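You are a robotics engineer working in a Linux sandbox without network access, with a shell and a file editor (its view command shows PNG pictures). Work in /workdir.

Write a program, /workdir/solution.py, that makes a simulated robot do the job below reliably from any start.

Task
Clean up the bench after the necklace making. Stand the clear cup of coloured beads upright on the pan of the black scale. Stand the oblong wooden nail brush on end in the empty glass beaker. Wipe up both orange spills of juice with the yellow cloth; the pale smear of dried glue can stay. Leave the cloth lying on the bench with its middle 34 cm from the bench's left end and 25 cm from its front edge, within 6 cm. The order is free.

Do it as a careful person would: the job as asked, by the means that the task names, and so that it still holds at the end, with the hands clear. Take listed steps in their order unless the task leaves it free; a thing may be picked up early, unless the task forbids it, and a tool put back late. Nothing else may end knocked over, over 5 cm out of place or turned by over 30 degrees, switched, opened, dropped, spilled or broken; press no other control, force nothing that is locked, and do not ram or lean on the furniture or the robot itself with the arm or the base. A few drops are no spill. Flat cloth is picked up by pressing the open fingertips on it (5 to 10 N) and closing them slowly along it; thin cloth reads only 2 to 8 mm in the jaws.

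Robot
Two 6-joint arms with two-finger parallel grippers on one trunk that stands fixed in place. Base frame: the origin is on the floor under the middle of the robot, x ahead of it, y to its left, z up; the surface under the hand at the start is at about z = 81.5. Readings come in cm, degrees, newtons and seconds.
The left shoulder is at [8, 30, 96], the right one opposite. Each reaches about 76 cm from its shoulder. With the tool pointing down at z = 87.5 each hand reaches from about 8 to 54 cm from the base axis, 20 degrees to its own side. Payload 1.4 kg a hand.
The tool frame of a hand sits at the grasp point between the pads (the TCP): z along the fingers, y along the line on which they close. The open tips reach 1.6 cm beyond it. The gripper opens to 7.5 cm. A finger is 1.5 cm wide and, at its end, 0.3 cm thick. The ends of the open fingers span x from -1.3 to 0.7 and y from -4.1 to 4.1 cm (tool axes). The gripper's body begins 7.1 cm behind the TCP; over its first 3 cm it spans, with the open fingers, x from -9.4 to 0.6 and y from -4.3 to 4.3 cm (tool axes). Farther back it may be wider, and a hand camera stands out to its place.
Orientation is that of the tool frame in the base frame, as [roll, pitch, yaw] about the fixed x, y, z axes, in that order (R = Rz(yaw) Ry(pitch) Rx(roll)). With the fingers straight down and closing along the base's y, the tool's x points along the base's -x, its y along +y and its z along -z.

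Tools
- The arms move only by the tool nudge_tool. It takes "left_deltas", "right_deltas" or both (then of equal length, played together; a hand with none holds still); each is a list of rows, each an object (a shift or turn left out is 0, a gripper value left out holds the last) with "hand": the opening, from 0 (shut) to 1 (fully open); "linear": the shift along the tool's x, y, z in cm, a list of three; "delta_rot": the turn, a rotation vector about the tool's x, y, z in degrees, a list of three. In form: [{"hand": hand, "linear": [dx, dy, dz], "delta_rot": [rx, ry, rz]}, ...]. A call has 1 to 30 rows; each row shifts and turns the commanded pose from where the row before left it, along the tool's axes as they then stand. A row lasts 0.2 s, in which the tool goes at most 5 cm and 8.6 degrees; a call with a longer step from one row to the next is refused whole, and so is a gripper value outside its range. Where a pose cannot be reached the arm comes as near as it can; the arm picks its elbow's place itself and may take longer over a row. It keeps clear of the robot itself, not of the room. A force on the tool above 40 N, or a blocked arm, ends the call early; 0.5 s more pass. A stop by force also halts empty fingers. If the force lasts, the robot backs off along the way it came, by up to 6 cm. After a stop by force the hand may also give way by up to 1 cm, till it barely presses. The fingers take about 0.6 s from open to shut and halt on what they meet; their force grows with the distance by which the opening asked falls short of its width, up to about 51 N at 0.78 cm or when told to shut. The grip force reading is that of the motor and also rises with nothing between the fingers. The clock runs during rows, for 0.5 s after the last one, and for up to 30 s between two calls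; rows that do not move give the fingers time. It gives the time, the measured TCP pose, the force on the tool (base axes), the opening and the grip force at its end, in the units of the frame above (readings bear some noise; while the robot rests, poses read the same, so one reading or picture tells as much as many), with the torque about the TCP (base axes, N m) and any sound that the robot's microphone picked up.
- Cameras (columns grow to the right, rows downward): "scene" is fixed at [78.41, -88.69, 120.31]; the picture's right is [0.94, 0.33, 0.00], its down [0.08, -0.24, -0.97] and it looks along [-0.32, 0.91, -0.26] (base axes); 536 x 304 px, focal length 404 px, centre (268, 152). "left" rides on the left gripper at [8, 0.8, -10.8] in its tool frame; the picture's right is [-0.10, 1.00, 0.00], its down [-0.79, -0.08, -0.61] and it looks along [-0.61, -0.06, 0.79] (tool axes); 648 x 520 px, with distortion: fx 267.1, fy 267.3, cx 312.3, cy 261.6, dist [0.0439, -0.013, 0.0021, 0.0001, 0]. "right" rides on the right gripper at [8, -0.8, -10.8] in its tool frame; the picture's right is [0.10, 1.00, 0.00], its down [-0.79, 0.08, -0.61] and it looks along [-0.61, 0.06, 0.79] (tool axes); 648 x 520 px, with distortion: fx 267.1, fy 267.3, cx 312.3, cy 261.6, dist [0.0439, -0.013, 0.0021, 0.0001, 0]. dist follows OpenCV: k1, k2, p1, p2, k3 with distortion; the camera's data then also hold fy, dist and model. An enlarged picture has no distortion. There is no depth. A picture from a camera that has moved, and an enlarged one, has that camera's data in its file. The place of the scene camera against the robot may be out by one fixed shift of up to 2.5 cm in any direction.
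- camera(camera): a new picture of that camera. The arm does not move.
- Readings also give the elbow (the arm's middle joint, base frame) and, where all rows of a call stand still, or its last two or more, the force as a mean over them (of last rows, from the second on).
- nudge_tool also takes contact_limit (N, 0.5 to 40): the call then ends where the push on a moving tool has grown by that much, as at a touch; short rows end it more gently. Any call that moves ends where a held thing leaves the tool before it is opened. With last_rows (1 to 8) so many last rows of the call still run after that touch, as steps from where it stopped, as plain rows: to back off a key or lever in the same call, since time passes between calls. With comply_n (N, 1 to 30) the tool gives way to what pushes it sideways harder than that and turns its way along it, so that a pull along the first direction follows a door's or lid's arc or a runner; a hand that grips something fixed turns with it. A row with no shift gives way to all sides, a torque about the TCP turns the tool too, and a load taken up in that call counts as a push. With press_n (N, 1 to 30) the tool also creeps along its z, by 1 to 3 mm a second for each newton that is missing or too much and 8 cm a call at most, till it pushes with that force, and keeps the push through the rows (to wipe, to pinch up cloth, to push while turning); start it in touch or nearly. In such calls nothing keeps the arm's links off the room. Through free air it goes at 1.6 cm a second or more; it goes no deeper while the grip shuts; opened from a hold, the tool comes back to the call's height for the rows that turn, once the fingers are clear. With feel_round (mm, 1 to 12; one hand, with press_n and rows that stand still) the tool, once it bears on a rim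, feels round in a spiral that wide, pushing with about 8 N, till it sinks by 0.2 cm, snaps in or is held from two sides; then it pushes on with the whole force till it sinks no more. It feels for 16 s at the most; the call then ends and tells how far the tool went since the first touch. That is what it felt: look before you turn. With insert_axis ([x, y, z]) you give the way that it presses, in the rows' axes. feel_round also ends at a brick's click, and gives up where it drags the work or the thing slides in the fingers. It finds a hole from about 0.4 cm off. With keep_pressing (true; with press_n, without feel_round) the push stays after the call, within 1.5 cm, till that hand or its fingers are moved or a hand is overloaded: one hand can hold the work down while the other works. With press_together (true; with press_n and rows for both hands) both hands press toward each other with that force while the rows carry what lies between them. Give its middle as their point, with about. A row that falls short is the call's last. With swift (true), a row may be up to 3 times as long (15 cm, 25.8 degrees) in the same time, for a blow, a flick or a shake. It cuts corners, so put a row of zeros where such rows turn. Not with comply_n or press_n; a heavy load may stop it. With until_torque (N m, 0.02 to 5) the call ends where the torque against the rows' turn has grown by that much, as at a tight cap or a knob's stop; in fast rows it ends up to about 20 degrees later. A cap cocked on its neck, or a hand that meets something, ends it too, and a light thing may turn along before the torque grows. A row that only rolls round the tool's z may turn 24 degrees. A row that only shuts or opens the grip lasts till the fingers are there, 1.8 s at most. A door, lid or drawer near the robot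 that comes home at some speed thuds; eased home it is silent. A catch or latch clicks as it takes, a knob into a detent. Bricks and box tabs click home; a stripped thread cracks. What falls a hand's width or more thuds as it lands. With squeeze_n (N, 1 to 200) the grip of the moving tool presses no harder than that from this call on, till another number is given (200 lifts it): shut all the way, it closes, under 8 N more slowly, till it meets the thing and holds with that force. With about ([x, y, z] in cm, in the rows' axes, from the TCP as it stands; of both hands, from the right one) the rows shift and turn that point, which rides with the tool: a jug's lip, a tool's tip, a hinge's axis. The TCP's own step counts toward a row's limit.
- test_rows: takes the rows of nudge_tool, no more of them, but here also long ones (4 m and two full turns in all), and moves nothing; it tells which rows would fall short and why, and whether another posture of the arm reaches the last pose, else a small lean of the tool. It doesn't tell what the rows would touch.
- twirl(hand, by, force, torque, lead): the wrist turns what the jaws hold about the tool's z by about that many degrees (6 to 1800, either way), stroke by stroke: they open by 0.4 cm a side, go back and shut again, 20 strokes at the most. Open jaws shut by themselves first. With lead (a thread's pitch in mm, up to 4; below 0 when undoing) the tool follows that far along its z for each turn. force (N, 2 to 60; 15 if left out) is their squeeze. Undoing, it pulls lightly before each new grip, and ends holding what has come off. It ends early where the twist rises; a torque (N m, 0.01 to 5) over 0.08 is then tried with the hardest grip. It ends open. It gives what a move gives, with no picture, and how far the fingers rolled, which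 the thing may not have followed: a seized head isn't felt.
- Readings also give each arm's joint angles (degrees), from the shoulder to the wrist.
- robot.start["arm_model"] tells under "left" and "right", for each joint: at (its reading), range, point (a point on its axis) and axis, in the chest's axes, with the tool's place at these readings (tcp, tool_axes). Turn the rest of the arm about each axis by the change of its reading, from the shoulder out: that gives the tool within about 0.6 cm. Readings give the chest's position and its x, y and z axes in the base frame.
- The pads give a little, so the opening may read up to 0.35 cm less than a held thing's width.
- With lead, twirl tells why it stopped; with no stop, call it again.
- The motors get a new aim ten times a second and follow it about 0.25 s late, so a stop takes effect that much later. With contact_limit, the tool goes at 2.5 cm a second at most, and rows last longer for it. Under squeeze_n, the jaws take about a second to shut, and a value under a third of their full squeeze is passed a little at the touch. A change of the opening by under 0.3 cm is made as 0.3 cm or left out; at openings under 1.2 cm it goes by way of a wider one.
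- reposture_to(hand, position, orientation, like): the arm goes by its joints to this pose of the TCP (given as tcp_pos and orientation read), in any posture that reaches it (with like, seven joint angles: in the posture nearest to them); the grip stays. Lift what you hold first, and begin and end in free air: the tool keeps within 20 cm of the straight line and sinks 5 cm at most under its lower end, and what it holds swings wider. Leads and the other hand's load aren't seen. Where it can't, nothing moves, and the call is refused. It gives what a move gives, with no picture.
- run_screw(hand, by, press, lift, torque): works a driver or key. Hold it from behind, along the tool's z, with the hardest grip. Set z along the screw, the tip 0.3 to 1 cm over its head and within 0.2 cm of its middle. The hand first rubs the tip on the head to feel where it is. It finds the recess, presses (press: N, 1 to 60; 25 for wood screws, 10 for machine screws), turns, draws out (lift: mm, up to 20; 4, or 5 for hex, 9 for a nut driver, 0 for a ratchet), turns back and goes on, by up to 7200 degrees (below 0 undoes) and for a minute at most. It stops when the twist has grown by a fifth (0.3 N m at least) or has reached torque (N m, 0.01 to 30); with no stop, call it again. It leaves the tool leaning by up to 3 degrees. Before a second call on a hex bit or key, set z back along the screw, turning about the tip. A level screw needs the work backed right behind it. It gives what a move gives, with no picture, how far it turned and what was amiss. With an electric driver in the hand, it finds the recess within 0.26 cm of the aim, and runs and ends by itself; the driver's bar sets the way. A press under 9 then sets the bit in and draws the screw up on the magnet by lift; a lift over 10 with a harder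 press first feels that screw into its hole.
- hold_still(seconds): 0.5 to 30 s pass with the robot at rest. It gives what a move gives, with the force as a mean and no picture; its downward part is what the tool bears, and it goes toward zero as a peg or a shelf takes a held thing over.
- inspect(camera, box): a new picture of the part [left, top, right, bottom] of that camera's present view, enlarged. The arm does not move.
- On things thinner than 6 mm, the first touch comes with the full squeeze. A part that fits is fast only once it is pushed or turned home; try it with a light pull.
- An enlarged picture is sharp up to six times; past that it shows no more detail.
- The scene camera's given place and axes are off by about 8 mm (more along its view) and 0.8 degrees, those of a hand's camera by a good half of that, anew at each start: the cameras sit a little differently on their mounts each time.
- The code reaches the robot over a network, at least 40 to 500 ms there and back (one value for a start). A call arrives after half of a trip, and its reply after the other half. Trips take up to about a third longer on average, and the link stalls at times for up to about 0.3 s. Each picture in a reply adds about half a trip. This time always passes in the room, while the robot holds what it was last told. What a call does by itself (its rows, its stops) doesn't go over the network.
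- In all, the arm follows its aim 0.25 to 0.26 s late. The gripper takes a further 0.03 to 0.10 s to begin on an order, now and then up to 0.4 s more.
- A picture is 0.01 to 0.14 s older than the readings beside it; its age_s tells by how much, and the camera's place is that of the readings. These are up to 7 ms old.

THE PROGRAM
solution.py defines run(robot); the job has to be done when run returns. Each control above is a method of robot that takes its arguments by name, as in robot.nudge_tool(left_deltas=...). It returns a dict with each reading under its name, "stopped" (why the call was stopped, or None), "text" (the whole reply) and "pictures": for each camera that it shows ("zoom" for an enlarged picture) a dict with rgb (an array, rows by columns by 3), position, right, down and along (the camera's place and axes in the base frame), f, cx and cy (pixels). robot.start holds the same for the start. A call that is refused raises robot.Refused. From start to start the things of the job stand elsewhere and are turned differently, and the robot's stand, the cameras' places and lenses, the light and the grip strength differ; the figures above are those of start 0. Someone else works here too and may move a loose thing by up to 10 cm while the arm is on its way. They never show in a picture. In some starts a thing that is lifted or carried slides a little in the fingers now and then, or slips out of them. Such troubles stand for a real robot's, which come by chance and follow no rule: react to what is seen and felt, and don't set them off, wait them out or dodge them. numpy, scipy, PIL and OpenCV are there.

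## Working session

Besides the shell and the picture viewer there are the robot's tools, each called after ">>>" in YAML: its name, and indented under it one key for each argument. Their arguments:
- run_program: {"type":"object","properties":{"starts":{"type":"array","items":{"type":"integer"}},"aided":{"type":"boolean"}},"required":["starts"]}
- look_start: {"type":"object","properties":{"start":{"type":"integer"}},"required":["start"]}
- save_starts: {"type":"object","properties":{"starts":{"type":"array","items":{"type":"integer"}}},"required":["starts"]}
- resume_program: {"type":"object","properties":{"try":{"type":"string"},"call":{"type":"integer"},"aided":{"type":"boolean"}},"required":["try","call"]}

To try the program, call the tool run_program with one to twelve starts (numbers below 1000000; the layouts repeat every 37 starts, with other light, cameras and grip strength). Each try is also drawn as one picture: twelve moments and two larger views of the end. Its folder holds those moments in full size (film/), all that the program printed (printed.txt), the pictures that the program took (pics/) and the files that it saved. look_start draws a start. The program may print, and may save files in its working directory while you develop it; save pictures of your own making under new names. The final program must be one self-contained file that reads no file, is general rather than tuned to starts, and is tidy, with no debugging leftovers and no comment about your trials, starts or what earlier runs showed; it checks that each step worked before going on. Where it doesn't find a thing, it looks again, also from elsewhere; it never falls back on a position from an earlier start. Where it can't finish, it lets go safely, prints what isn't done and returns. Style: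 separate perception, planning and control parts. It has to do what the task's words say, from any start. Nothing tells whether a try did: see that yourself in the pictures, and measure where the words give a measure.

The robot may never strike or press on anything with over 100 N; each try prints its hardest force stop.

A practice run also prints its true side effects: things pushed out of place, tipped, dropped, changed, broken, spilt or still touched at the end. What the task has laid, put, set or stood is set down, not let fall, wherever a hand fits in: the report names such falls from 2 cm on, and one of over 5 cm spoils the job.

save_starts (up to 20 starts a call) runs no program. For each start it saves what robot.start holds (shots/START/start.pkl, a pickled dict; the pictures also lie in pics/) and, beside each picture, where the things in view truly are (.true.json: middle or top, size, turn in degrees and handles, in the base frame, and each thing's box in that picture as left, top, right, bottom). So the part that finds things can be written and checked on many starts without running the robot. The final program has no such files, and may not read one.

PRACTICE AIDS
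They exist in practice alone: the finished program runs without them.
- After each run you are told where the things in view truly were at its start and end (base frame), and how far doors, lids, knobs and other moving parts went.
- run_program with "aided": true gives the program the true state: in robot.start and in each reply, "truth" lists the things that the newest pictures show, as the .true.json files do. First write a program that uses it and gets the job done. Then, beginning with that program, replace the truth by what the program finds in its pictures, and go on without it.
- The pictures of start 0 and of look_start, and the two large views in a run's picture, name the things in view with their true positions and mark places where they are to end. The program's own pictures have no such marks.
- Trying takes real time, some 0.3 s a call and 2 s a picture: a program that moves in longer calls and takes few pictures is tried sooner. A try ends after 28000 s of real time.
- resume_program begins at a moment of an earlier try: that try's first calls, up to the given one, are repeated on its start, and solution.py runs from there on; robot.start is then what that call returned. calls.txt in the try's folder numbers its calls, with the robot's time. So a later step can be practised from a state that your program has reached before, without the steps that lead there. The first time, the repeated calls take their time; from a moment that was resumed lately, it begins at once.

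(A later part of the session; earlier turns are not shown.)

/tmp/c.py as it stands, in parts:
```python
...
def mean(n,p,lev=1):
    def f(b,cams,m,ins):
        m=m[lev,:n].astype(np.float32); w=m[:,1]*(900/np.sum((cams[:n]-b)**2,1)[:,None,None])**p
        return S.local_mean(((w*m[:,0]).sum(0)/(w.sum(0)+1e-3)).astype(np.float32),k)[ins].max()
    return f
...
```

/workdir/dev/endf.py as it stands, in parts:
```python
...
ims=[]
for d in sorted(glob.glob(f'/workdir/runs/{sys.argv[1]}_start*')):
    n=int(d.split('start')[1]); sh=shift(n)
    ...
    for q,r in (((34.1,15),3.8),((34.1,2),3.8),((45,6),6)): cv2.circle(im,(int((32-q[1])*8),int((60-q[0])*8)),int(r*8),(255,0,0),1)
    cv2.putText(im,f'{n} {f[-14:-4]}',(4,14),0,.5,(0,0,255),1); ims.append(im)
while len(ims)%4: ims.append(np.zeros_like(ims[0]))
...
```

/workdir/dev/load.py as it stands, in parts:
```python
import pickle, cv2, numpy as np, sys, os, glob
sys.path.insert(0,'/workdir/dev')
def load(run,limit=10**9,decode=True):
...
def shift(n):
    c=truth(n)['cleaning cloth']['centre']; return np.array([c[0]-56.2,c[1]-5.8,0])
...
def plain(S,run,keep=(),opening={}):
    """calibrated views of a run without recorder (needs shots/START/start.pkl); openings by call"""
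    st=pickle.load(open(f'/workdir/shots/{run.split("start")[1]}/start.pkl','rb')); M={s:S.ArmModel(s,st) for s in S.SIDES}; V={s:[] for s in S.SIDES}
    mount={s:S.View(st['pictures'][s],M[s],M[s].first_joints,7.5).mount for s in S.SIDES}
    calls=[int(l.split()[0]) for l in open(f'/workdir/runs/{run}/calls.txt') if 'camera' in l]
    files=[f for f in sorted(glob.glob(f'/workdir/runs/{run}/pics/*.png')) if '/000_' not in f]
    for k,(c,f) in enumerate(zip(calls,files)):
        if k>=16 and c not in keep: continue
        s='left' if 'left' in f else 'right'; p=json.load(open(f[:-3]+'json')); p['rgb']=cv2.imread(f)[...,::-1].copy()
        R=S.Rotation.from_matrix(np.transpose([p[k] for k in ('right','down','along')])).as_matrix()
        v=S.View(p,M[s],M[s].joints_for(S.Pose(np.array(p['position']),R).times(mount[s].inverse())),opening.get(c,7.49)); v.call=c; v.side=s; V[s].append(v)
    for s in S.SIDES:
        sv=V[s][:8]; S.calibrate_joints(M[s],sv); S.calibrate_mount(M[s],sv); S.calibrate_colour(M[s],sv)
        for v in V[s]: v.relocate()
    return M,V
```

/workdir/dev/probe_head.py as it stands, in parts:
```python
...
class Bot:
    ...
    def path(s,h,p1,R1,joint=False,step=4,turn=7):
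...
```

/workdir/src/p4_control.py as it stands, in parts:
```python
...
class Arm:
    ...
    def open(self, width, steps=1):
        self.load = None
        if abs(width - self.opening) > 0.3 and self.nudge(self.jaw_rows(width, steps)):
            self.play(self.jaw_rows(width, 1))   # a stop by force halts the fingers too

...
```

>>> run_program:
  starts: [200012,200013,200014,200015,200016,200017,200018,200019,200020,200021,200022,200023]

```text
start 200012: the program ran to its end; ended at 388 s after 204 calls; force stops 0; side effects: none; picture: runs/061_start200012/film.png
truly, at the start (base frame, cm): bead cup middle [36.2, -23.3, 85.8], turned 164.0 degrees; kitchen scale pan top [61.8, -23.0, 83.3], turned -90.0 degrees; nail brush middle [45.9, 26.6, 83.2], turned -54.0 degrees; lab beaker middle [27.4, -12.0, 86.2], turned 129.0 degrees; cleaning cloth middle [56.2, 5.8, 81.6], its own corners [[43.9, 18.4, 81.6], [43.5, -5.5, 81.7], [67.7, -6.2, 81.6], [68.1, 17.7, 81.6]], 100% lying open; long workbench top [56.0, -45.0, 81.5], turned -90.0 degrees; kitchen scale tare button middle [51.4, -28.5, 83.4], slid to -0.0 (shut 0.0, open 0.2); plywood offcut middle [52.0, -34.0, 81.8], turned -40.0 degrees; index card middle [32.0, 27.0, 81.6], turned -90.0 degrees; kitchen scale middle [60.0, -23.0, 82.4], turned -90.0 degrees; rubber stamp middle [53.0, 30.0, 85.4], turned -90.0 degrees; right spring contact middle [61.1, -46.8, 84.1], slid to -0.0 (shut 0.0, open 0.4); battery charger middle [66.0, -45.0, 82.9], turned -90.0 degrees; ink pad middle [70.0, 26.0, 82.3], turned -90.0 degrees; plywood offcut middle [73.0, -12.0, 81.8], turned -110.0 degrees; battery tester middle [57.0, -60.0, 82.9], turned -98.0 degrees
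truly, at the end (base frame, cm): bead cup middle [60.8, -22.6, 87.6], turned 129.0 degrees; kitchen scale pan top [61.8, -23.0, 83.3], turned -90.0 degrees; nail brush middle [27.5, -11.2, 86.6], turned 116.0 degrees; lab beaker middle [27.4, -12.0, 86.2], turned 129.0 degrees; cleaning cloth middle [45.1, 7.7, 82.4], its own corners [[39.4, 8.5, 81.9], [40.0, 2.5, 82.4], [49.1, -0.3, 81.6], [48.5, 17.0, 81.6]], 29% lying open; index card middle [32.0, 27.0, 81.6], turned -90.0 degrees; plywood offcut middle [52.0, -34.0, 81.8], turned -40.0 degrees; battery tester middle [57.0, -60.0, 82.9], turned -98.0 degrees; kitchen scale tare button middle [51.4, -28.5, 83.4], slid to -0.0 (shut 0.0, open 0.2); test key middle [59.2, -60.3, 84.4], slid to -0.0 (shut 0.0, open 0.2); rubber stamp middle [53.0, 30.0, 85.4], turned -90.0 degrees; rechargeable battery middle [56.0, -70.2, 82.6], turned 0.0 degrees
truly, parts that move: kitchen scale tare button slides from 0 (shut) to 2 (open) mm: -0 at the start, -0 to -0 on the way, -0 at the end; right spring contact slides from 0 (shut) to 4 (open) mm: -0 at the start, -0 to -0 on the way, -0 at the end; test key slides from 0 (shut) to 2 (open) mm: -0 at the start, -0 to -0 on the way, -0 at the end; left spring contact slides from 0 (shut) to 4 (open) mm: -0 at the start, -0 to -0 on the way, -0 at the end; charger switch turns from -12 (shut) to 12 (open) degrees: -12 at the start, -12 to -12 on the way, -12 at the end; tester spring contact slides from 0 (shut) to 4 (open) mm: -0 at the start, -0 to -0 on the way, -0 at the end
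Looking again: the left arm stopped: stopped in row 7 (left hand): the held thing left the tool; the commanded pose is now the measured one.

start 200013: the program ran to its end; ended at 429 s after 189 calls; force stops 0; side effects: none; picture: runs/061_start200013/film.png
truly, at the start (base frame, cm): bead cup middle [32.0, -10.7, 85.8], turned -6.0 degrees; kitchen scale pan top [61.8, -23.0, 83.3], turned -90.0 degrees; nail brush middle [44.2, 26.3, 83.2], turned -92.0 degrees; lab beaker middle [33.7, -22.8, 86.2], turned 21.0 degrees; cleaning cloth middle [56.2, 5.8, 81.6], its own corners [[43.9, 18.4, 81.6], [43.5, -5.5, 81.7], [67.7, -6.2, 81.6], [68.1, 17.7, 81.6]], 100% lying open; long workbench top [56.0, -45.0, 81.5], turned -90.0 degrees; index card middle [32.0, 27.0, 81.6], turned -90.0 degrees; kitchen scale tare button middle [51.4, -28.5, 83.4], slid to -0.0 (shut 0.0, open 0.2); rubber stamp middle [53.0, 30.0, 85.4], turned -90.0 degrees; plywood offcut middle [52.0, -34.0, 81.8], turned -40.0 degrees; kitchen scale middle [60.0, -23.0, 82.4], turned -90.0 degrees; ink pad middle [70.0, 26.0, 82.3], turned -90.0 degrees; battery charger middle [66.0, -45.0, 82.9], turned -90.0 degrees; battery tester middle [57.0, -60.0, 82.9], turned -98.0 degrees; plywood offcut middle [73.0, -12.0, 81.8], turned -110.0 degrees; tools drawer middle [36.2, 8.0, 55.4], slid to 0.0 (shut 0.0, open 35.0)
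truly, at the end (base frame, cm): bead cup middle [61.1, -23.5, 87.6], turned -6.0 degrees; kitchen scale pan top [61.8, -23.0, 83.3], turned -90.0 degrees; nail brush middle [34.4, -23.1, 86.6], turned 116.0 degrees; lab beaker middle [33.9, -22.8, 86.2], turned 21.0 degrees; cleaning cloth middle [46.9, 6.5, 82.3], its own corners [[46.8, 12.9, 81.6], [39.9, 8.8, 81.8], [39.3, -0.2, 81.6], [53.7, 11.3, 81.9]], 28% lying open; long workbench top [56.0, -45.0, 81.5], turned -90.0 degrees; index card middle [32.0, 27.0, 81.6], turned -90.0 degrees; plywood offcut middle [52.0, -34.0, 81.8], turned -40.0 degrees; battery tester middle [57.0, -60.0, 82.9], turned -98.0 degrees; rubber stamp middle [53.0, 30.0, 85.4], turned -90.0 degrees; kitchen scale tare button middle [51.4, -28.5, 83.4], slid to -0.0 (shut 0.0, open 0.2); test key middle [59.2, -60.3, 84.4], slid to -0.0 (shut 0.0, open 0.2); rechargeable battery middle [56.0, -70.2, 82.6], turned 0.0 degrees
truly, parts that move: kitchen scale tare button slides from 0 (shut) to 2 (open) mm: -0 at the start, -0 to -0 on the way, -0 at the end; tools drawer slides from 0 (shut) to 350 (open) mm: 0 at the start, 0 to 0 on the way, 0 at the end; test key slides from 0 (shut) to 2 (open) mm: -0 at the start, -0 to -0 on the way, -0 at the end; left spring contact slides from 0 (shut) to 4 (open) mm: -0 at the start, -0 to -0 on the way, -0 at the end; right spring contact slides from 0 (shut) to 4 (open) mm: -0 at the start, -0 to -0 on the way, -0 at the end; charger switch turns from -12 (shut) to 12 (open) degrees: -12 at the start, -12 to -12 on the way, -12 at the end; tester spring contact slides from 0 (shut) to 4 (open) mm: -0 at the start, -0 to -0 on the way, -0 at the end

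start 200014: the program ran to its end; ended at 474 s after 205 calls; force stops 0; side effects: none; picture: runs/061_start200014/film.png
truly, at the start (base frame, cm): bead cup middle [35.8, -9.7, 85.8], turned -85.0 degrees; kitchen scale pan top [61.8, -23.0, 83.3], turned -90.0 degrees; nail brush middle [43.5, 26.9, 83.2], turned 149.0 degrees; lab beaker middle [33.4, -22.9, 86.2], turned 20.0 degrees; cleaning cloth middle [56.2, 5.8, 81.6], its own corners [[43.9, 18.4, 81.6], [43.5, -5.5, 81.7], [67.7, -6.2, 81.6], [68.1, 17.7, 81.6]], 100% lying open; long workbench top [56.0, -45.0, 81.5], turned -90.0 degrees; index card middle [32.0, 27.0, 81.6], turned -90.0 degrees; kitchen scale tare button middle [51.4, -28.5, 83.4], slid to -0.0 (shut 0.0, open 0.2); rubber stamp middle [53.0, 30.0, 85.4], turned -90.0 degrees; plywood offcut middle [52.0, -34.0, 81.8], turned -40.0 degrees; kitchen scale middle [60.0, -23.0, 82.4], turned -90.0 degrees; ink pad middle [70.0, 26.0, 82.3], turned -90.0 degrees; battery charger middle [66.0, -45.0, 82.9], turned -90.0 degrees; charger switch middle [69.5, -47.7, 84.6], turned to -12.0 degrees (shut -12.0, open 12.0); battery tester middle [57.0, -60.0, 82.9], turned -98.0 degrees; test key middle [59.2, -60.3, 84.4], slid to -0.0 (shut 0.0, open 0.2)
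truly, at the end (base frame, cm): bead cup middle [60.7, -22.7, 87.6], turned -130.0 degrees; kitchen scale pan top [61.8, -23.0, 83.3], turned -90.0 degrees; nail brush middle [34.2, -22.2, 86.7], turned -143.0 degrees; lab beaker middle [33.5, -22.8, 86.2], turned 21.0 degrees; cleaning cloth middle [45.1, 6.7, 82.5], its own corners [[43.1, 11.2, 83.7], [37.0, 6.9, 82.6], [48.0, 1.3, 81.6], [52.4, 9.2, 81.6]], 23% lying open; long workbench top [56.0, -45.0, 81.5], turned -90.0 degrees; index card middle [31.5, 27.1, 81.6], turned -95.0 degrees; plywood offcut middle [52.0, -34.0, 81.8], turned -40.0 degrees; battery tester middle [57.0, -60.0, 82.9], turned -98.0 degrees; kitchen scale tare button middle [51.4, -28.5, 83.4], slid to -0.0 (shut 0.0, open 0.2); rubber stamp middle [53.0, 30.0, 85.4], turned -90.0 degrees; test key middle [59.2, -60.3, 84.4], slid to -0.0 (shut 0.0, open 0.2); rechargeable battery middle [56.0, -70.2, 82.6], turned 0.0 degrees
truly, parts that move: kitchen scale tare button slides from 0 (shut) to 2 (open) mm: -0 at the start, -0 to -0 on the way, -0 at the end; charger switch turns from -12 (shut) to 12 (open) degrees: -12 at the start, -12 to -12 on the way, -12 at the end; test key slides from 0 (shut) to 2 (open) mm: -0 at the start, -0 to -0 on the way, -0 at the end; right spring contact slides from 0 (shut) to 4 (open) mm: -0 at the start, -0 to -0 on the way, -0 at the end; left spring contact slides from 0 (shut) to 4 (open) mm: -0 at the start, -0 to -0 on the way, -0 at the end; tester spring contact slides from 0 (shut) to 4 (open) mm: -0 at the start, -0 to -0 on the way, -0 at the end; tools drawer slides from 0 (shut) to 350 (open) mm: 0 at the start, 0 to 0 on the way, 0 at the end

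start 200015: the program ran to its end; ended at 302 s after 159 calls; force stops 0; side effects: none; picture: runs/061_start200015/film.png
truly, at the start (base frame, cm): bead cup middle [42.7, -19.1, 85.8], turned -8.0 degrees; kitchen scale pan top [61.8, -23.0, 83.3], turned -90.0 degrees; nail brush middle [43.6, 28.9, 83.2], turned -16.0 degrees; lab beaker middle [24.4, -17.2, 86.2], turned 62.0 degrees; cleaning cloth middle [56.2, 5.8, 81.6], its own corners [[43.9, 18.4, 81.6], [43.5, -5.5, 81.7], [67.7, -6.2, 81.6], [68.1, 17.7, 81.6]], 100% lying open; index card middle [32.0, 27.0, 81.6], turned -90.0 degrees; kitchen scale tare button middle [51.4, -28.5, 83.4], slid to -0.0 (shut 0.0, open 0.2); rubber stamp middle [53.0, 30.0, 85.4], turned -90.0 degrees; plywood offcut middle [52.0, -34.0, 81.8], turned -40.0 degrees; kitchen scale middle [60.0, -23.0, 82.4], turned -90.0 degrees; ink pad middle [70.0, 26.0, 82.3], turned -90.0 degrees; battery tester middle [57.0, -60.0, 82.9], turned -98.0 degrees; test key middle [59.2, -60.3, 84.4], slid to -0.0 (shut 0.0, open 0.2); plywood offcut middle [73.0, -12.0, 81.8], turned -110.0 degrees; controller board middle [71.0, -56.0, 82.0], turned -70.0 degrees
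truly, at the end (base frame, cm): bead cup middle [61.0, -22.4, 87.6], turned -40.0 degrees; kitchen scale pan top [61.8, -23.0, 83.3], turned -90.0 degrees; nail brush middle [24.5, -16.9, 86.6], turned 94.0 degrees; lab beaker middle [24.4, -17.1, 86.2], turned 61.0 degrees; cleaning cloth middle [45.5, 7.3, 82.4], its own corners [[41.4, 8.4, 82.1], [39.7, 4.6, 81.6], [48.5, -2.5, 81.6], [48.0, 19.7, 81.6]], 37% lying open; index card middle [32.0, 27.0, 81.6], turned -90.0 degrees; plywood offcut middle [52.0, -34.0, 81.8], turned -40.0 degrees; rubber stamp middle [53.0, 30.0, 85.4], turned -90.0 degrees; battery tester middle [57.0, -60.0, 82.9], turned -98.0 degrees; test key middle [59.2, -60.3, 84.4], slid to -0.0 (shut 0.0, open 0.2); kitchen scale tare button middle [51.4, -28.5, 83.4], slid to -0.0 (shut 0.0, open 0.2); rechargeable battery middle [56.0, -70.2, 82.6], turned 0.0 degrees
truly, parts that move: kitchen scale tare button slides from 0 (shut) to 2 (open) mm: -0 at the start, -0 to -0 on the way, -0 at the end; test key slides from 0 (shut) to 2 (open) mm: -0 at the start, -0 to -0 on the way, -0 at the end; left spring contact slides from 0 (shut) to 4 (open) mm: -0 at the start, -0 to -0 on the way, -0 at the end; right spring contact slides from 0 (shut) to 4 (open) mm: -0 at the start, -0 to -0 on the way, -0 at the end; charger switch turns from -12 (shut) to 12 (open) degrees: -12 at the start, -12 to -12 on the way, -12 at the end; tester spring contact slides from 0 (shut) to 4 (open) mm: -0 at the start, -0 to -0 on the way, -0 at the end

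start 200016: the program ran to its end; ended at 267 s after 149 calls; force stops 0; side effects: none; picture: runs/061_start200016/film.png
truly, at the start (base frame, cm): bead cup middle [41.5, -23.0, 85.8], turned 53.0 degrees; kitchen scale pan top [61.8, -23.0, 83.3], turned -90.0 degrees; nail brush middle [42.7, 26.7, 83.2], turned 68.0 degrees; lab beaker middle [27.2, -16.8, 86.2], turned -85.0 degrees; cleaning cloth middle [56.2, 5.8, 81.6], its own corners [[43.9, 18.4, 81.6], [43.5, -5.5, 81.7], [67.7, -6.2, 81.6], [68.1, 17.7, 81.6]], 100% lying open; long workbench top [56.0, -45.0, 81.5], turned -90.0 degrees; index card middle [32.0, 27.0, 81.6], turned -90.0 degrees; rubber stamp middle [53.0, 30.0, 85.4], turned -90.0 degrees; plywood offcut middle [52.0, -34.0, 81.8], turned -40.0 degrees; ink pad middle [70.0, 26.0, 82.3], turned -90.0 degrees; kitchen scale middle [60.0, -23.0, 82.4], turned -90.0 degrees; tester spring contact middle [52.1, -59.3, 84.1], slid to -0.0 (shut 0.0, open 0.4); battery charger middle [66.0, -45.0, 82.9], turned -90.0 degrees; battery tester middle [57.0, -60.0, 82.9], turned -98.0 degrees; test key middle [59.2, -60.3, 84.4], slid to -0.0 (shut 0.0, open 0.2); charger switch middle [69.5, -47.7, 84.6], turned to -12.0 degrees (shut -12.0, open 12.0)
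truly, at the end (base frame, cm): bead cup middle [60.5, -22.8, 87.6], turned 26.0 degrees; kitchen scale pan top [61.8, -23.0, 83.3], turned -90.0 degrees; nail brush middle [27.3, -16.6, 86.6], turned 108.0 degrees; lab beaker middle [27.2, -16.8, 86.2], turned -85.0 degrees; cleaning cloth middle [45.1, 7.3, 82.3], its own corners [[42.0, 9.3, 82.4], [39.4, 3.6, 82.8], [47.7, -1.2, 81.6], [48.8, 17.3, 81.6]], 27% lying open; long workbench top [56.0, -45.0, 81.5], turned -90.0 degrees; index card middle [32.0, 27.0, 81.6], turned -90.0 degrees; plywood offcut middle [52.0, -34.0, 81.8], turned -40.0 degrees; rubber stamp middle [53.0, 30.0, 85.4], turned -90.0 degrees; battery tester middle [57.0, -60.0, 82.9], turned -98.0 degrees; kitchen scale tare button middle [51.4, -28.5, 83.4], slid to -0.0 (shut 0.0, open 0.2); test key middle [59.2, -60.3, 84.4], slid to -0.0 (shut 0.0, open 0.2); rechargeable battery middle [56.0, -70.2, 82.6], turned 0.0 degrees
truly, parts that move: tester spring contact slides from 0 (shut) to 4 (open) mm: -0 at the start, -0 to -0 on the way, -0 at the end; test key slides from 0 (shut) to 2 (open) mm: -0 at the start, -0 to -0 on the way, -0 at the end; charger switch turns from -12 (shut) to 12 (open) degrees: -12 at the start, -12 to -12 on the way, -12 at the end; kitchen scale tare button slides from 0 (shut) to 2 (open) mm: -0 at the start, -0 to -0 on the way, -0 at the end; left spring contact slides from 0 (shut) to 4 (open) mm: -0 at the start, -0 to -0 on the way, -0 at the end; right spring contact slides from 0 (shut) to 4 (open) mm: -0 at the start, -0 to -0 on the way, -0 at the end

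start 200017: the program ran to its end; ended at 341 s after 164 calls; force stops 0; side effects: none; picture: runs/061_start200017/film.png
truly, at the start (base frame, cm): bead cup middle [39.1, -23.3, 85.8], turned 86.0 degrees; kitchen scale pan top [61.8, -38.0, 83.3], turned -90.0 degrees; nail brush middle [42.4, 11.8, 83.2], turned -37.0 degrees; lab beaker middle [31.6, -21.2, 86.2], turned -48.0 degrees; cleaning cloth middle [56.2, -9.2, 81.6], its own corners [[43.9, 3.4, 81.6], [43.5, -20.5, 81.7], [67.7, -21.2, 81.6], [68.1, 2.7, 81.6]], 100% lying open; long workbench top [56.0, -60.0, 81.5], turned -90.0 degrees; kitchen scale middle [60.0, -38.0, 82.4], turned -90.0 degrees; kitchen scale tare button middle [51.4, -43.5, 83.4], slid to -0.0 (shut 0.0, open 0.2); plywood offcut middle [52.0, -49.0, 81.8], turned -40.0 degrees; rubber stamp middle [53.0, 15.0, 85.4], turned -90.0 degrees; index card middle [32.0, 12.0, 81.6], turned -90.0 degrees; plywood offcut middle [73.0, -27.0, 81.8], turned -110.0 degrees; battery charger middle [66.0, -60.0, 82.9], turned -90.0 degrees; ink pad middle [70.0, 11.0, 82.3], turned -90.0 degrees; charger switch middle [69.5, -62.7, 84.6], turned to -12.0 degrees (shut -12.0, open 12.0)
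truly, at the end (base frame, cm): bead cup middle [60.7, -37.9, 87.6], turned 50.0 degrees; kitchen scale pan top [61.8, -38.0, 83.3], turned -90.0 degrees; nail brush middle [31.4, -20.7, 86.6], turned 119.0 degrees; lab beaker middle [31.6, -21.2, 86.2], turned -48.0 degrees; cleaning cloth middle [46.0, -6.9, 82.3], its own corners [[41.1, -7.6, 82.6], [39.0, -9.3, 82.1], [49.3, -16.4, 81.6], [46.6, 4.4, 81.6]], 35% lying open; long workbench top [56.0, -60.0, 81.5], turned -90.0 degrees; plywood offcut middle [52.0, -49.0, 81.8], turned -40.0 degrees
truly, parts that move: kitchen scale tare button slides from 0 (shut) to 2 (open) mm: -0 at the start, -0 to -0 on the way, -0 at the end; charger switch turns from -12 (shut) to 12 (open) degrees: -12 at the start, -12 to -12 on the way, -12 at the end; right spring contact slides from 0 (shut) to 4 (open) mm: -0 at the start, -0 to -0 on the way, -0 at the end; tester spring contact slides from 0 (shut) to 4 (open) mm: -0 at the start, -0 to -0 on the way, -0 at the end; test key slides from 0 (shut) to 2 (open) mm: -0 at the start, -0 to -0 on the way, -0 at the end; left spring contact slides from 0 (shut) to 4 (open) mm: -0 at the start, -0 to -0 on the way, -0 at the end

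start 200018: the program ran to its end; ended at 261 s after 143 calls; force stops 0; side effects: none; picture: runs/061_start200018/film.png
truly, at the start (base frame, cm): bead cup middle [41.4, -17.1, 85.8], turned 20.0 degrees; kitchen scale pan top [61.8, -23.0, 83.3], turned -90.0 degrees; nail brush middle [46.8, 30.0, 83.2], turned -70.0 degrees; lab beaker middle [24.0, -19.4, 86.2], turned -82.0 degrees; cleaning cloth middle [56.2, 5.8, 81.6], its own corners [[43.9, 18.4, 81.6], [43.5, -5.5, 81.7], [67.7, -6.2, 81.6], [68.1, 17.7, 81.6]], 100% lying open; long workbench top [56.0, -45.0, 81.5], turned -90.0 degrees; index card middle [32.0, 27.0, 81.6], turned -90.0 degrees; kitchen scale tare button middle [51.4, -28.5, 83.4], slid to -0.0 (shut 0.0, open 0.2); rubber stamp middle [53.0, 30.0, 85.4], turned -90.0 degrees; plywood offcut middle [52.0, -34.0, 81.8], turned -40.0 degrees; kitchen scale middle [60.0, -23.0, 82.4], turned -90.0 degrees; ink pad middle [70.0, 26.0, 82.3], turned -90.0 degrees; battery charger middle [66.0, -45.0, 82.9], turned -90.0 degrees; charger switch middle [69.5, -47.7, 84.6], turned to -12.0 degrees (shut -12.0, open 12.0); battery tester middle [57.0, -60.0, 82.9], turned -98.0 degrees; test key middle [59.2, -60.3, 84.4], slid to -0.0 (shut 0.0, open 0.2)
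truly, at the end (base frame, cm): bead cup middle [59.5, -22.4, 87.6], turned -17.0 degrees; kitchen scale pan top [61.8, -23.0, 83.3], turned -90.0 degrees; nail brush middle [24.0, -19.3, 86.6], turned 92.0 degrees; lab beaker middle [24.0, -19.4, 86.2], turned -82.0 degrees; cleaning cloth middle [45.9, 7.3, 82.4], its own corners [[41.6, 9.3, 82.0], [39.9, 3.4, 82.0], [48.4, -3.0, 81.6], [50.0, 18.9, 81.6]], 39% lying open; long workbench top [56.0, -45.0, 81.5], turned -90.0 degrees; index card middle [32.0, 27.0, 81.6], turned -90.0 degrees; tester spring contact middle [52.1, -59.3, 84.1], slid to -0.0 (shut 0.0, open 0.4); plywood offcut middle [52.0, -34.0, 81.8], turned -40.0 degrees; battery tester middle [57.0, -60.0, 82.9], turned -98.0 degrees; kitchen scale tare button middle [51.4, -28.5, 83.4], slid to -0.0 (shut 0.0, open 0.2); rubber stamp middle [53.0, 30.0, 85.4], turned -90.0 degrees; test key middle [59.2, -60.3, 84.4], slid to -0.0 (shut 0.0, open 0.2); rechargeable battery middle [56.0, -70.2, 82.6], turned 0.0 degrees
truly, parts that move: kitchen scale tare button slides from 0 (shut) to 2 (open) mm: -0 at the start, -0 to -0 on the way, -0 at the end; charger switch turns from -12 (shut) to 12 (open) degrees: -12 at the start, -12 to -12 on the way, -12 at the end; test key slides from 0 (shut) to 2 (open) mm: -0 at the start, -0 to -0 on the way, -0 at the end; left spring contact slides from 0 (shut) to 4 (open) mm: -0 at the start, -0 to -0 on the way, -0 at the end; right spring contact slides from 0 (shut) to 4 (open) mm: -0 at the start, -0 to -0 on the way, -0 at the end; tester spring contact slides from 0 (shut) to 4 (open) mm: -0 at the start, -0 to -0 on the way, -0 at the end; tools drawer slides from 0 (shut) to 350 (open) mm: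 0 at the start, 0 to 0 on the way, 0 at the end

start 200019: the program ran to its end; ended at 437 s after 201 calls; force stops 0; side effects: none; picture: runs/061_start200019/film.png
truly, at the start (base frame, cm): bead cup middle [40.0, -12.8, 85.8], turned 85.0 degrees; kitchen scale pan top [61.8, -23.0, 83.3], turned -90.0 degrees; nail brush middle [44.2, 24.4, 83.2], turned 91.0 degrees; lab beaker middle [31.4, -23.6, 86.2], turned -119.0 degrees; cleaning cloth middle [56.2, 5.8, 81.6], its own corners [[43.9, 18.4, 81.6], [43.5, -5.5, 81.7], [67.7, -6.2, 81.6], [68.1, 17.7, 81.6]], 100% lying open; index card middle [32.0, 27.0, 81.6], turned -90.0 degrees; kitchen scale tare button middle [51.4, -28.5, 83.4], slid to -0.0 (shut 0.0, open 0.2); rubber stamp middle [53.0, 30.0, 85.4], turned -90.0 degrees; plywood offcut middle [52.0, -34.0, 81.8], turned -40.0 degrees; kitchen scale middle [60.0, -23.0, 82.4], turned -90.0 degrees; ink pad middle [70.0, 26.0, 82.3], turned -90.0 degrees; battery charger middle [66.0, -45.0, 82.9], turned -90.0 degrees; battery tester middle [57.0, -60.0, 82.9], turned -98.0 degrees; test key middle [59.2, -60.3, 84.4], slid to -0.0 (shut 0.0, open 0.2); plywood offcut middle [73.0, -12.0, 81.8], turned -110.0 degrees; tools drawer middle [36.2, 8.0, 55.4], slid to 0.0 (shut 0.0, open 35.0)
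truly, at the end (base frame, cm): bead cup middle [60.6, -23.2, 87.6], turned 81.0 degrees; kitchen scale pan top [61.8, -23.0, 83.3], turned -90.0 degrees; nail brush middle [24.6, -25.0, 86.6], turned -76.0 degrees; lab beaker middle [24.7, -25.2, 86.2], turned -120.0 degrees; cleaning cloth middle [45.6, 7.3, 82.4], its own corners [[39.5, 9.1, 81.6], [39.6, 5.3, 81.6], [44.8, -4.3, 81.6], [52.6, 16.6, 81.6]], 39% lying open; plywood offcut middle [52.0, -34.0, 81.8], turned -40.0 degrees; battery tester middle [57.0, -60.0, 82.9], turned -98.0 degrees; kitchen scale tare button middle [51.4, -28.5, 83.4], slid to -0.0 (shut 0.0, open 0.2); rubber stamp middle [53.0, 30.0, 85.4], turned -90.0 degrees; test key middle [59.2, -60.3, 84.4], slid to -0.0 (shut 0.0, open 0.2); rechargeable battery middle [56.0, -70.2, 82.6], turned 0.0 degrees
truly, parts that move: kitchen scale tare button slides from 0 (shut) to 2 (open) mm: -0 at the start, -0 to -0 on the way, -0 at the end; test key slides from 0 (shut) to 2 (open) mm: -0 at the start, -0 to -0 on the way, -0 at the end; tools drawer slides from 0 (shut) to 350 (open) mm: 0 at the start, 0 to 0 on the way, 0 at the end; left spring contact slides from 0 (shut) to 4 (open) mm: -0 at the start, -0 to -0 on the way, -0 at the end; right spring contact slides from 0 (shut) to 4 (open) mm: -0 at the start, -0 to -0 on the way, -0 at the end; charger switch turns from -12 (shut) to 12 (open) degrees: -12 at the start, -12 to -12 on the way, -12 at the end; tester spring contact slides from 0 (shut) to 4 (open) mm: -0 at the start, -0 to -0 on the way, -0 at the end
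Looking again: the beaker is out of sight.

start 200020: the program ran to its end; ended at 449 s after 191 calls; force stops 0; side effects: none; picture: runs/061_start200020/film.png
truly, at the start (base frame, cm): bead cup middle [40.6, -32.6, 85.8], turned -73.0 degrees; kitchen scale pan top [61.8, -33.0, 83.3], turned -90.0 degrees; nail brush middle [42.9, 20.8, 83.2], turned -16.0 degrees; lab beaker middle [35.7, -18.9, 86.2], turned -15.0 degrees; cleaning cloth middle [56.2, -4.2, 81.6], its own corners [[43.9, 8.4, 81.6], [43.5, -15.5, 81.7], [67.7, -16.2, 81.6], [68.1, 7.7, 81.6]], 100% lying open; index card middle [32.0, 17.0, 81.6], turned -90.0 degrees; rubber stamp middle [53.0, 20.0, 85.4], turned -90.0 degrees; plywood offcut middle [52.0, -44.0, 81.8], turned -40.0 degrees; kitchen scale tare button middle [51.4, -38.5, 83.4], slid to -0.0 (shut 0.0, open 0.2); ink pad middle [70.0, 16.0, 82.3], turned -90.0 degrees; rechargeable battery middle [56.0, -80.2, 82.6], turned 0.0 degrees; battery charger middle [66.0, -55.0, 82.9], turned -90.0 degrees; battery tray middle [56.0, -84.0, 82.4], turned -90.0 degrees; rechargeable battery middle [56.0, -84.2, 82.6], turned 0.0 degrees; kitchen scale middle [60.0, -33.0, 82.4], turned -90.0 degrees; rechargeable battery middle [56.0, -88.2, 82.6], turned 0.0 degrees
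truly, at the end (base frame, cm): bead cup middle [59.7, -33.3, 87.6], turned -100.0 degrees; kitchen scale pan top [61.8, -33.0, 83.3], turned -90.0 degrees; nail brush middle [35.8, -19.4, 86.6], turned -72.0 degrees; lab beaker middle [35.7, -18.8, 86.2], turned -15.0 degrees; cleaning cloth middle [46.5, -4.3, 82.7], its own corners [[41.8, -2.5, 82.9], [39.0, -4.0, 82.6], [44.8, -12.5, 81.6], [54.1, 1.1, 81.6]], 25% lying open; long workbench top [56.0, -55.0, 81.5], turned -90.0 degrees; plywood offcut middle [52.0, -44.0, 81.8], turned -40.0 degrees; kitchen scale tare button middle [51.4, -38.5, 83.4], slid to -0.0 (shut 0.0, open 0.2); index card middle [32.0, 17.0, 81.6], turned -90.0 degrees
truly, parts that move: kitchen scale tare button slides from 0 (shut) to 2 (open) mm: -0 at the start, -0 to -0 on the way, -0 at the end; left spring contact slides from 0 (shut) to 4 (open) mm: -0 at the start, -0 to -0 on the way, -0 at the end; right spring contact slides from 0 (shut) to 4 (open) mm: -0 at the start, -0 to -0 on the way, -0 at the end; charger switch turns from -12 (shut) to 12 (open) degrees: -12 at the start, -12 to -12 on the way, -12 at the end; tester spring contact slides from 0 (shut) to 4 (open) mm: -0 at the start, -0 to -0 on the way, -0 at the end; test key slides from 0 (shut) to 2 (open) mm: -0 at the start, -0 to -0 on the way, -0 at the end

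start 200021: the program ran to its end; ended at 331 s after 163 calls; force stops 0; side effects: none; picture: runs/061_start200021/film.png
truly, at the start (base frame, cm): bead cup middle [40.5, -41.3, 85.8], turned -88.0 degrees; kitchen scale pan top [61.8, -38.0, 83.3], turned -90.0 degrees; nail brush middle [44.6, 19.9, 83.2], turned 94.0 degrees; lab beaker middle [33.0, -24.6, 86.2], turned 29.0 degrees; cleaning cloth middle [56.2, -9.2, 81.6], its own corners [[43.9, 3.4, 81.6], [43.5, -20.5, 81.7], [67.7, -21.2, 81.6], [68.1, 2.7, 81.6]], 100% lying open; long workbench top [56.0, -60.0, 81.5], turned -90.0 degrees; kitchen scale tare button middle [51.4, -43.5, 83.4], slid to -0.0 (shut 0.0, open 0.2); rubber stamp middle [53.0, 15.0, 85.4], turned -90.0 degrees; index card middle [32.0, 12.0, 81.6], turned -90.0 degrees; kitchen scale middle [60.0, -38.0, 82.4], turned -90.0 degrees; plywood offcut middle [52.0, -49.0, 81.8], turned -40.0 degrees; plywood offcut middle [73.0, -27.0, 81.8], turned -110.0 degrees; ink pad middle [70.0, 11.0, 82.3], turned -90.0 degrees; left spring contact middle [61.1, -58.2, 84.1], slid to -0.0 (shut 0.0, open 0.4); tools drawer middle [36.2, -7.0, 55.4], slid to 0.0 (shut 0.0, open 35.0); battery charger middle [66.0, -60.0, 82.9], turned -90.0 degrees
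truly, at the end (base frame, cm): bead cup middle [60.4, -37.8, 87.6], turned -112.0 degrees; kitchen scale pan top [61.8, -38.0, 83.3], turned -90.0 degrees; nail brush middle [33.9, -24.7, 86.6], turned -63.0 degrees; lab beaker middle [33.2, -24.5, 86.2], turned 31.0 degrees; cleaning cloth middle [44.5, -11.1, 82.5], its own corners [[41.7, -9.5, 82.4], [39.1, -14.5, 84.3], [48.9, -14.8, 82.2], [43.9, 0.8, 81.6]], 23% lying open; long workbench top [56.0, -60.0, 81.5], turned -90.0 degrees; plywood offcut middle [52.0, -49.0, 81.8], turned -40.0 degrees
truly, parts that move: kitchen scale tare button slides from 0 (shut) to 2 (open) mm: -0 at the start, -0 to -0 on the way, -0 at the end; left spring contact slides from 0 (shut) to 4 (open) mm: -0 at the start, -0 to -0 on the way, -0 at the end; tools drawer slides from 0 (shut) to 350 (open) mm: 0 at the start, 0 to 0 on the way, 0 at the end; charger switch turns from -12 (shut) to 12 (open) degrees: -12 at the start, -12 to -12 on the way, -12 at the end; test key slides from 0 (shut) to 2 (open) mm: -0 at the start, -0 to -0 on the way, -0 at the end; right spring contact slides from 0 (shut) to 4 (open) mm: -0 at the start, -0 to -0 on the way, -0 at the end; tester spring contact slides from 0 (shut) to 4 (open) mm: -0 at the start, -0 to -0 on the way, -0 at the end

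start 200022: the program ran to its end; ended at 290 s after 152 calls; force stops 0; side effects: none; picture: runs/061_start200022/film.png
truly, at the start (base frame, cm): bead cup middle [40.4, -26.8, 85.8], turned -80.0 degrees; kitchen scale pan top [61.8, -23.0, 83.3], turned -90.0 degrees; nail brush middle [46.6, 30.0, 83.2], turned -78.0 degrees; lab beaker middle [27.5, -17.4, 86.2], turned -173.0 degrees; cleaning cloth middle [56.2, 5.8, 81.6], its own corners [[43.9, 18.4, 81.6], [43.5, -5.5, 81.7], [67.7, -6.2, 81.6], [68.1, 17.7, 81.6]], 100% lying open; long workbench top [56.0, -45.0, 81.5], turned -90.0 degrees; index card middle [32.0, 27.0, 81.6], turned -90.0 degrees; rubber stamp middle [53.0, 30.0, 85.4], turned -90.0 degrees; tester spring contact middle [52.1, -59.3, 84.1], slid to -0.0 (shut 0.0, open 0.4); battery tester middle [57.0, -60.0, 82.9], turned -98.0 degrees; plywood offcut middle [52.0, -34.0, 81.8], turned -40.0 degrees; ink pad middle [70.0, 26.0, 82.3], turned -90.0 degrees; right spring contact middle [61.1, -46.8, 84.1], slid to -0.0 (shut 0.0, open 0.4); left spring contact middle [61.1, -43.2, 84.1], slid to -0.0 (shut 0.0, open 0.4); battery tray middle [56.0, -74.0, 82.4], turned -90.0 degrees; kitchen scale tare button middle [51.4, -28.5, 83.4], slid to -0.0 (shut 0.0, open 0.2)
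truly, at the end (base frame, cm): bead cup middle [61.0, -23.0, 87.6], turned -111.0 degrees; kitchen scale pan top [61.8, -23.0, 83.3], turned -90.0 degrees; nail brush middle [27.2, -16.8, 86.6], turned 114.0 degrees; lab beaker middle [27.4, -17.4, 86.2], turned -173.0 degrees; cleaning cloth middle [45.7, 7.4, 82.4], its own corners [[41.3, 11.1, 81.6], [40.1, 3.6, 82.0], [49.6, -1.2, 81.6], [50.8, 15.3, 81.6]], 29% lying open; index card middle [32.0, 27.0, 81.6], turned -90.0 degrees; tester spring contact middle [52.1, -59.3, 84.1], slid to -0.0 (shut 0.0, open 0.4); plywood offcut middle [52.0, -34.0, 81.8], turned -40.0 degrees; rubber stamp middle [53.0, 30.0, 85.4], turned -90.0 degrees; battery tester middle [57.0, -60.0, 82.9], turned -98.0 degrees; kitchen scale tare button middle [51.4, -28.5, 83.4], slid to -0.0 (shut 0.0, open 0.2); test key middle [59.2, -60.3, 84.4], slid to -0.0 (shut 0.0, open 0.2); rechargeable battery middle [56.0, -70.2, 82.6], turned 0.0 degrees
truly, parts that move: tester spring contact slides from 0 (shut) to 4 (open) mm: -0 at the start, -0 to -0 on the way, -0 at the end; right spring contact slides from 0 (shut) to 4 (open) mm: -0 at the start, -0 to -0 on the way, -0 at the end; left spring contact slides from 0 (shut) to 4 (open) mm: -0 at the start, -0 to -0 on the way, -0 at the end; kitchen scale tare button slides from 0 (shut) to 2 (open) mm: -0 at the start, -0 to -0 on the way, -0 at the end; test key slides from 0 (shut) to 2 (open) mm: -0 at the start, -0 to -0 on the way, -0 at the end; charger switch turns from -12 (shut) to 12 (open) degrees: -12 at the start, -12 to -12 on the way, -12 at the end

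start 200023: the program ran to its end; ended at 371 s after 197 calls; force stops 0; side effects: none; picture: runs/061_start200023/film.png
truly, at the start (base frame, cm): bead cup middle [40.9, 15.2, 85.8], turned -125.0 degrees; kitchen scale pan top [61.8, 7.0, 83.3], turned -90.0 degrees; nail brush middle [45.9, 55.5, 83.2], turned 55.0 degrees; lab beaker middle [24.6, 16.5, 86.2], turned -31.0 degrees; cleaning cloth middle [56.2, 35.8, 81.6], its own corners [[43.9, 48.4, 81.6], [43.5, 24.5, 81.7], [67.7, 23.8, 81.6], [68.1, 47.7, 81.6]], 100% lying open; long workbench top [56.0, -15.0, 81.5], turned -90.0 degrees; tester spring contact middle [52.1, -29.3, 84.1], slid to -0.0 (shut 0.0, open 0.4); battery tester middle [57.0, -30.0, 82.9], turned -98.0 degrees; rechargeable battery middle [56.0, -44.2, 82.6], turned 0.0 degrees; battery tray middle [56.0, -44.0, 82.4], turned -90.0 degrees; rechargeable battery middle [56.0, -48.2, 82.6], turned 0.0 degrees; right spring contact middle [61.1, -16.8, 84.1], slid to -0.0 (shut 0.0, open 0.4); left spring contact middle [61.1, -13.2, 84.1], slid to -0.0 (shut 0.0, open 0.4); index card middle [32.0, 57.0, 81.6], turned -90.0 degrees; plywood offcut middle [52.0, -4.0, 81.8], turned -40.0 degrees; battery charger middle [66.0, -15.0, 82.9], turned -90.0 degrees
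truly, at the end (base frame, cm): bead cup middle [59.8, 7.8, 87.6], turned -100.0 degrees; kitchen scale pan top [61.8, 7.0, 83.3], turned -90.0 degrees; nail brush middle [24.7, 16.3, 86.6], turned -30.0 degrees; lab beaker middle [24.6, 16.5, 86.2], turned -31.0 degrees; cleaning cloth middle [43.5, 35.3, 82.5], its own corners [[38.4, 33.1, 81.6], [38.2, 34.0, 82.3], [44.3, 27.3, 81.6], [46.3, 43.4, 81.6]], 23% lying open; long workbench top [56.0, -15.0, 81.5], turned -90.0 degrees; index card middle [32.0, 57.0, 81.6], turned -90.0 degrees; cross screwdriver middle [50.0, -63.0, 83.0], turned -84.0 degrees; rubber stamp middle [53.0, 60.0, 85.4], turned -90.0 degrees; rechargeable battery middle [56.0, -48.2, 82.6], turned 0.0 degrees; rechargeable battery middle [56.0, -44.2, 82.6], turned 0.0 degrees; battery tray middle [56.0, -44.0, 82.4], turned -90.0 degrees; rechargeable battery middle [56.0, -40.2, 82.6], turned 0.0 degrees; tester spring contact middle [52.1, -29.3, 84.1], slid to -0.0 (shut 0.0, open 0.4)
truly, parts that move: tester spring contact slides from 0 (shut) to 4 (open) mm: -0 at the start, -0 to -0 on the way, -0 at the end; right spring contact slides from 0 (shut) to 4 (open) mm: -0 at the start, -0 to -0 on the way, -0 at the end; left spring contact slides from 0 (shut) to 4 (open) mm: -0 at the start, -0 to -0 on the way, -0 at the end; kitchen scale tare button slides from 0 (shut) to 2 (open) mm: -0 at the start, -0 to -0 on the way, -0 at the end; test key slides from 0 (shut) to 2 (open) mm: -0 at the start, -0 to -0 on the way, -0 at the end; charger switch turns from -12 (shut) to 12 (open) degrees: -12 at the start, -12 to -12 on the way, -12 at the end
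```

```bash
cd /workdir && for d in runs/061_*; do echo "== $d: $(cat $d/printed.txt | cut -c1-150 | paste -sd'|')"; done; python3 dev/endf.py 061
```

```text
== runs/061_start200012: Looking again: the left arm stopped: stopped in row 7 (left hand): the held thing left the tool; the commanded pose is now the measured one.
== runs/061_start200013: 
== runs/061_start200014: 
== runs/061_start200015: 
== runs/061_start200016: 
== runs/061_start200017: 
== runs/061_start200018: 
== runs/061_start200019: Looking again: the beaker is out of sight.
== runs/061_start200020: 
== runs/061_start200021: 
== runs/061_start200022: 
== runs/061_start200023: 
```

View /workdir/view/a.png

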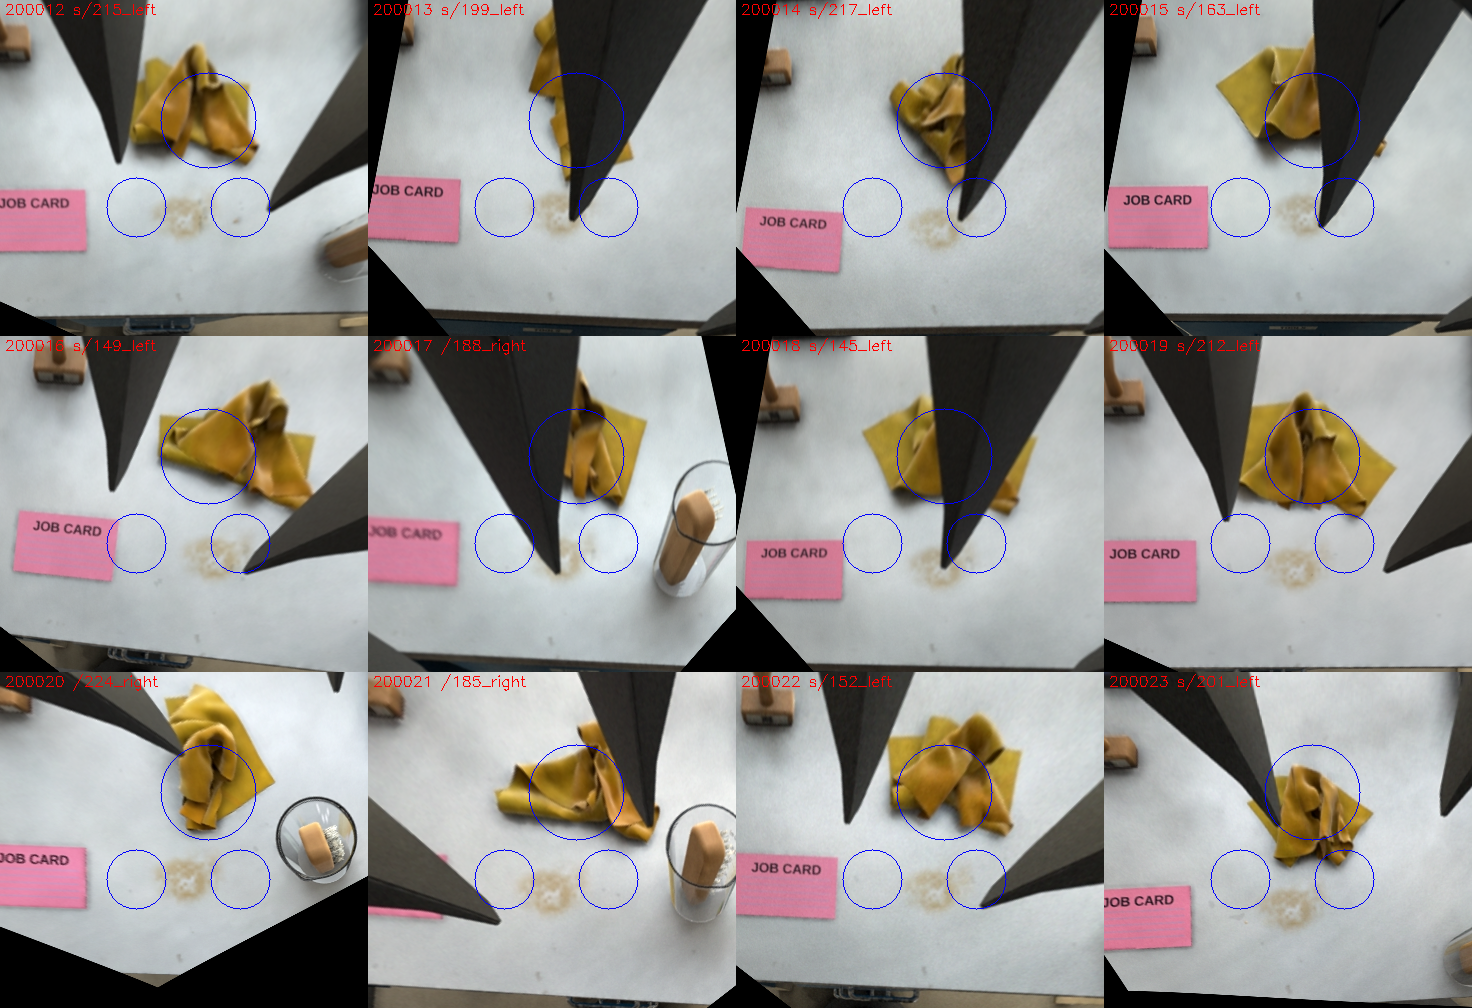

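```bash
cd /workdir && cat > dev/endg.py <<'EOF'
"""endg.py NNN: final-build runs; the spills' place in the last close look before the end survey"""
import sys,glob,json,cv2,numpy as np
sys.path.insert(0,'/workdir/dev')
from load import shift
def proj(p,P):
    R=np.array([p[k] for k in ('right','down','along')]); L=(P-np.array(p['position']))@R.T
    z=np.maximum(L[...,2],1e-3); x,y=L[...,0]/z,L[...,1]/z; r2=np.minimum(x*x+y*y,3.5); k1,k2,*_=p['dist']; g=1+k1*r2+k2*r2*r2
    return np.stack([x*g*p['f']+p['cx'],y*g*p.get('fy',p['f'])+p['cy']],-1).astype(np.float32)
ims=[]
for d in sorted(glob.glob(f'/workdir/runs/{sys.argv[1]}_start*')):
    n=int(d.split('start')[1]); sh=shift(n)
    files=[f for f in sorted(glob.glob(d+'/pics/*.png')) if '/000_' not in f][-17:]
    xs,ys=np.meshgrid(44-np.arange(280)/14,25-np.arange(476)/14,indexing='ij'); P=np.stack([xs,ys,np.full(xs.shape,81.5)],-1)+sh
    best=None
    for f in files:
        p=json.load(open(f[:-3]+'json')); im=cv2.remap(cv2.imread(f),proj(p,P),None,cv2.INTER_CUBIC).astype(float)
        s=(im[90:230,60:420].max(-1)>110).mean()*3-np.linalg.norm(np.array(p['position'])-np.array([34,8,81.5])-sh)/150
        if best is None or s>best[0]: best=(s,f,im)
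    _,f,im=best
    g=np.median(im[100:260].reshape(-1,3),0); im=(im/g*190).clip(0,255).astype(np.uint8)
    cv2.putText(im,f'{n} {f[-14:-4]}',(4,14),0,.5,(0,0,255),1); ims.append(im)
while len(ims)%3: ims.append(np.zeros_like(ims[0]))
cv2.imwrite('/workdir/view/a.png',np.vstack([np.hstack(ims[i:i+3]) for i in range(0,len(ims),3)]))
EOF
python3 dev/endg.py 061; for r in 200012 200019; do grep camera runs/061_start$r/calls.txt | cut -d' ' -f1,2 | paste -sd',' ; done
```

```text
5 10.8,7 13.2,9 15.6,11 18.1,13 20.2,15 23.0,17 25.4,19 28.2,21 31.4,23 33.8,25 36.2,27 38.6,29 40.8,31 43.6,33 45.8,35 48.6,39 64.5,42 68.3,49 85.7,53 93.4,58 107.0,60 111.3,67 131.5,70 141.9,73 147.6,85 170.2,87 172.5,89 175.0,91 177.2,93 179.3,95 182.1,97 184.7,99 187.5,102 191.7,104 194.1,106 196.5,108 198.7,110 200.8,112 203.6,114 205.8,116 208.6,121 228.4,123 232.4,127 240.5,130 250.3,133 254.8,140 267.6,143 272.3,145 274.7,149 281.1,168 339.1,172 347.2,174 349.5,176 351.9,178 354.3,180 356.5,182 359.2,184 361.4,186 364.2,189 368.5,191 370.9,193 373.2,195 375.4,197 377.7,199 380.4,201 382.6,203 385.4
5 11.4,7 14.3,9 17.2,11 19.9,13 22.6,15 26.1,17 28.9,19 32.2,21 35.9,23 38.8,25 41.6,27 44.5,29 47.2,31 50.4,33 53.1,35 56.4,39 74.6,42 79.1,48 96.7,52 106.0,56 116.6,59 122.9,63 132.3,66 142.9,79 178.9,81 181.8,83 184.7,85 187.5,87 190.2,89 193.4,91 196.3,93 199.5,96 204.5,98 207.3,100 210.2,102 212.8,104 215.5,106 218.8,108 221.7,110 224.9,115 244.2,118 250.4,123 261.1,126 274.7,129 279.6,136 293.9,139 300.0,141 303.1,145 310.9,163 375.6,165 378.8,169 387.5,171 390.4,173 393.2,175 396.1,177 398.7,179 402.1,181 405.0,183 408.3,186 413.2,188 416.1,190 418.9,192 421.8,194 424.4,196 427.7,198 430.5,200 433.8
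```

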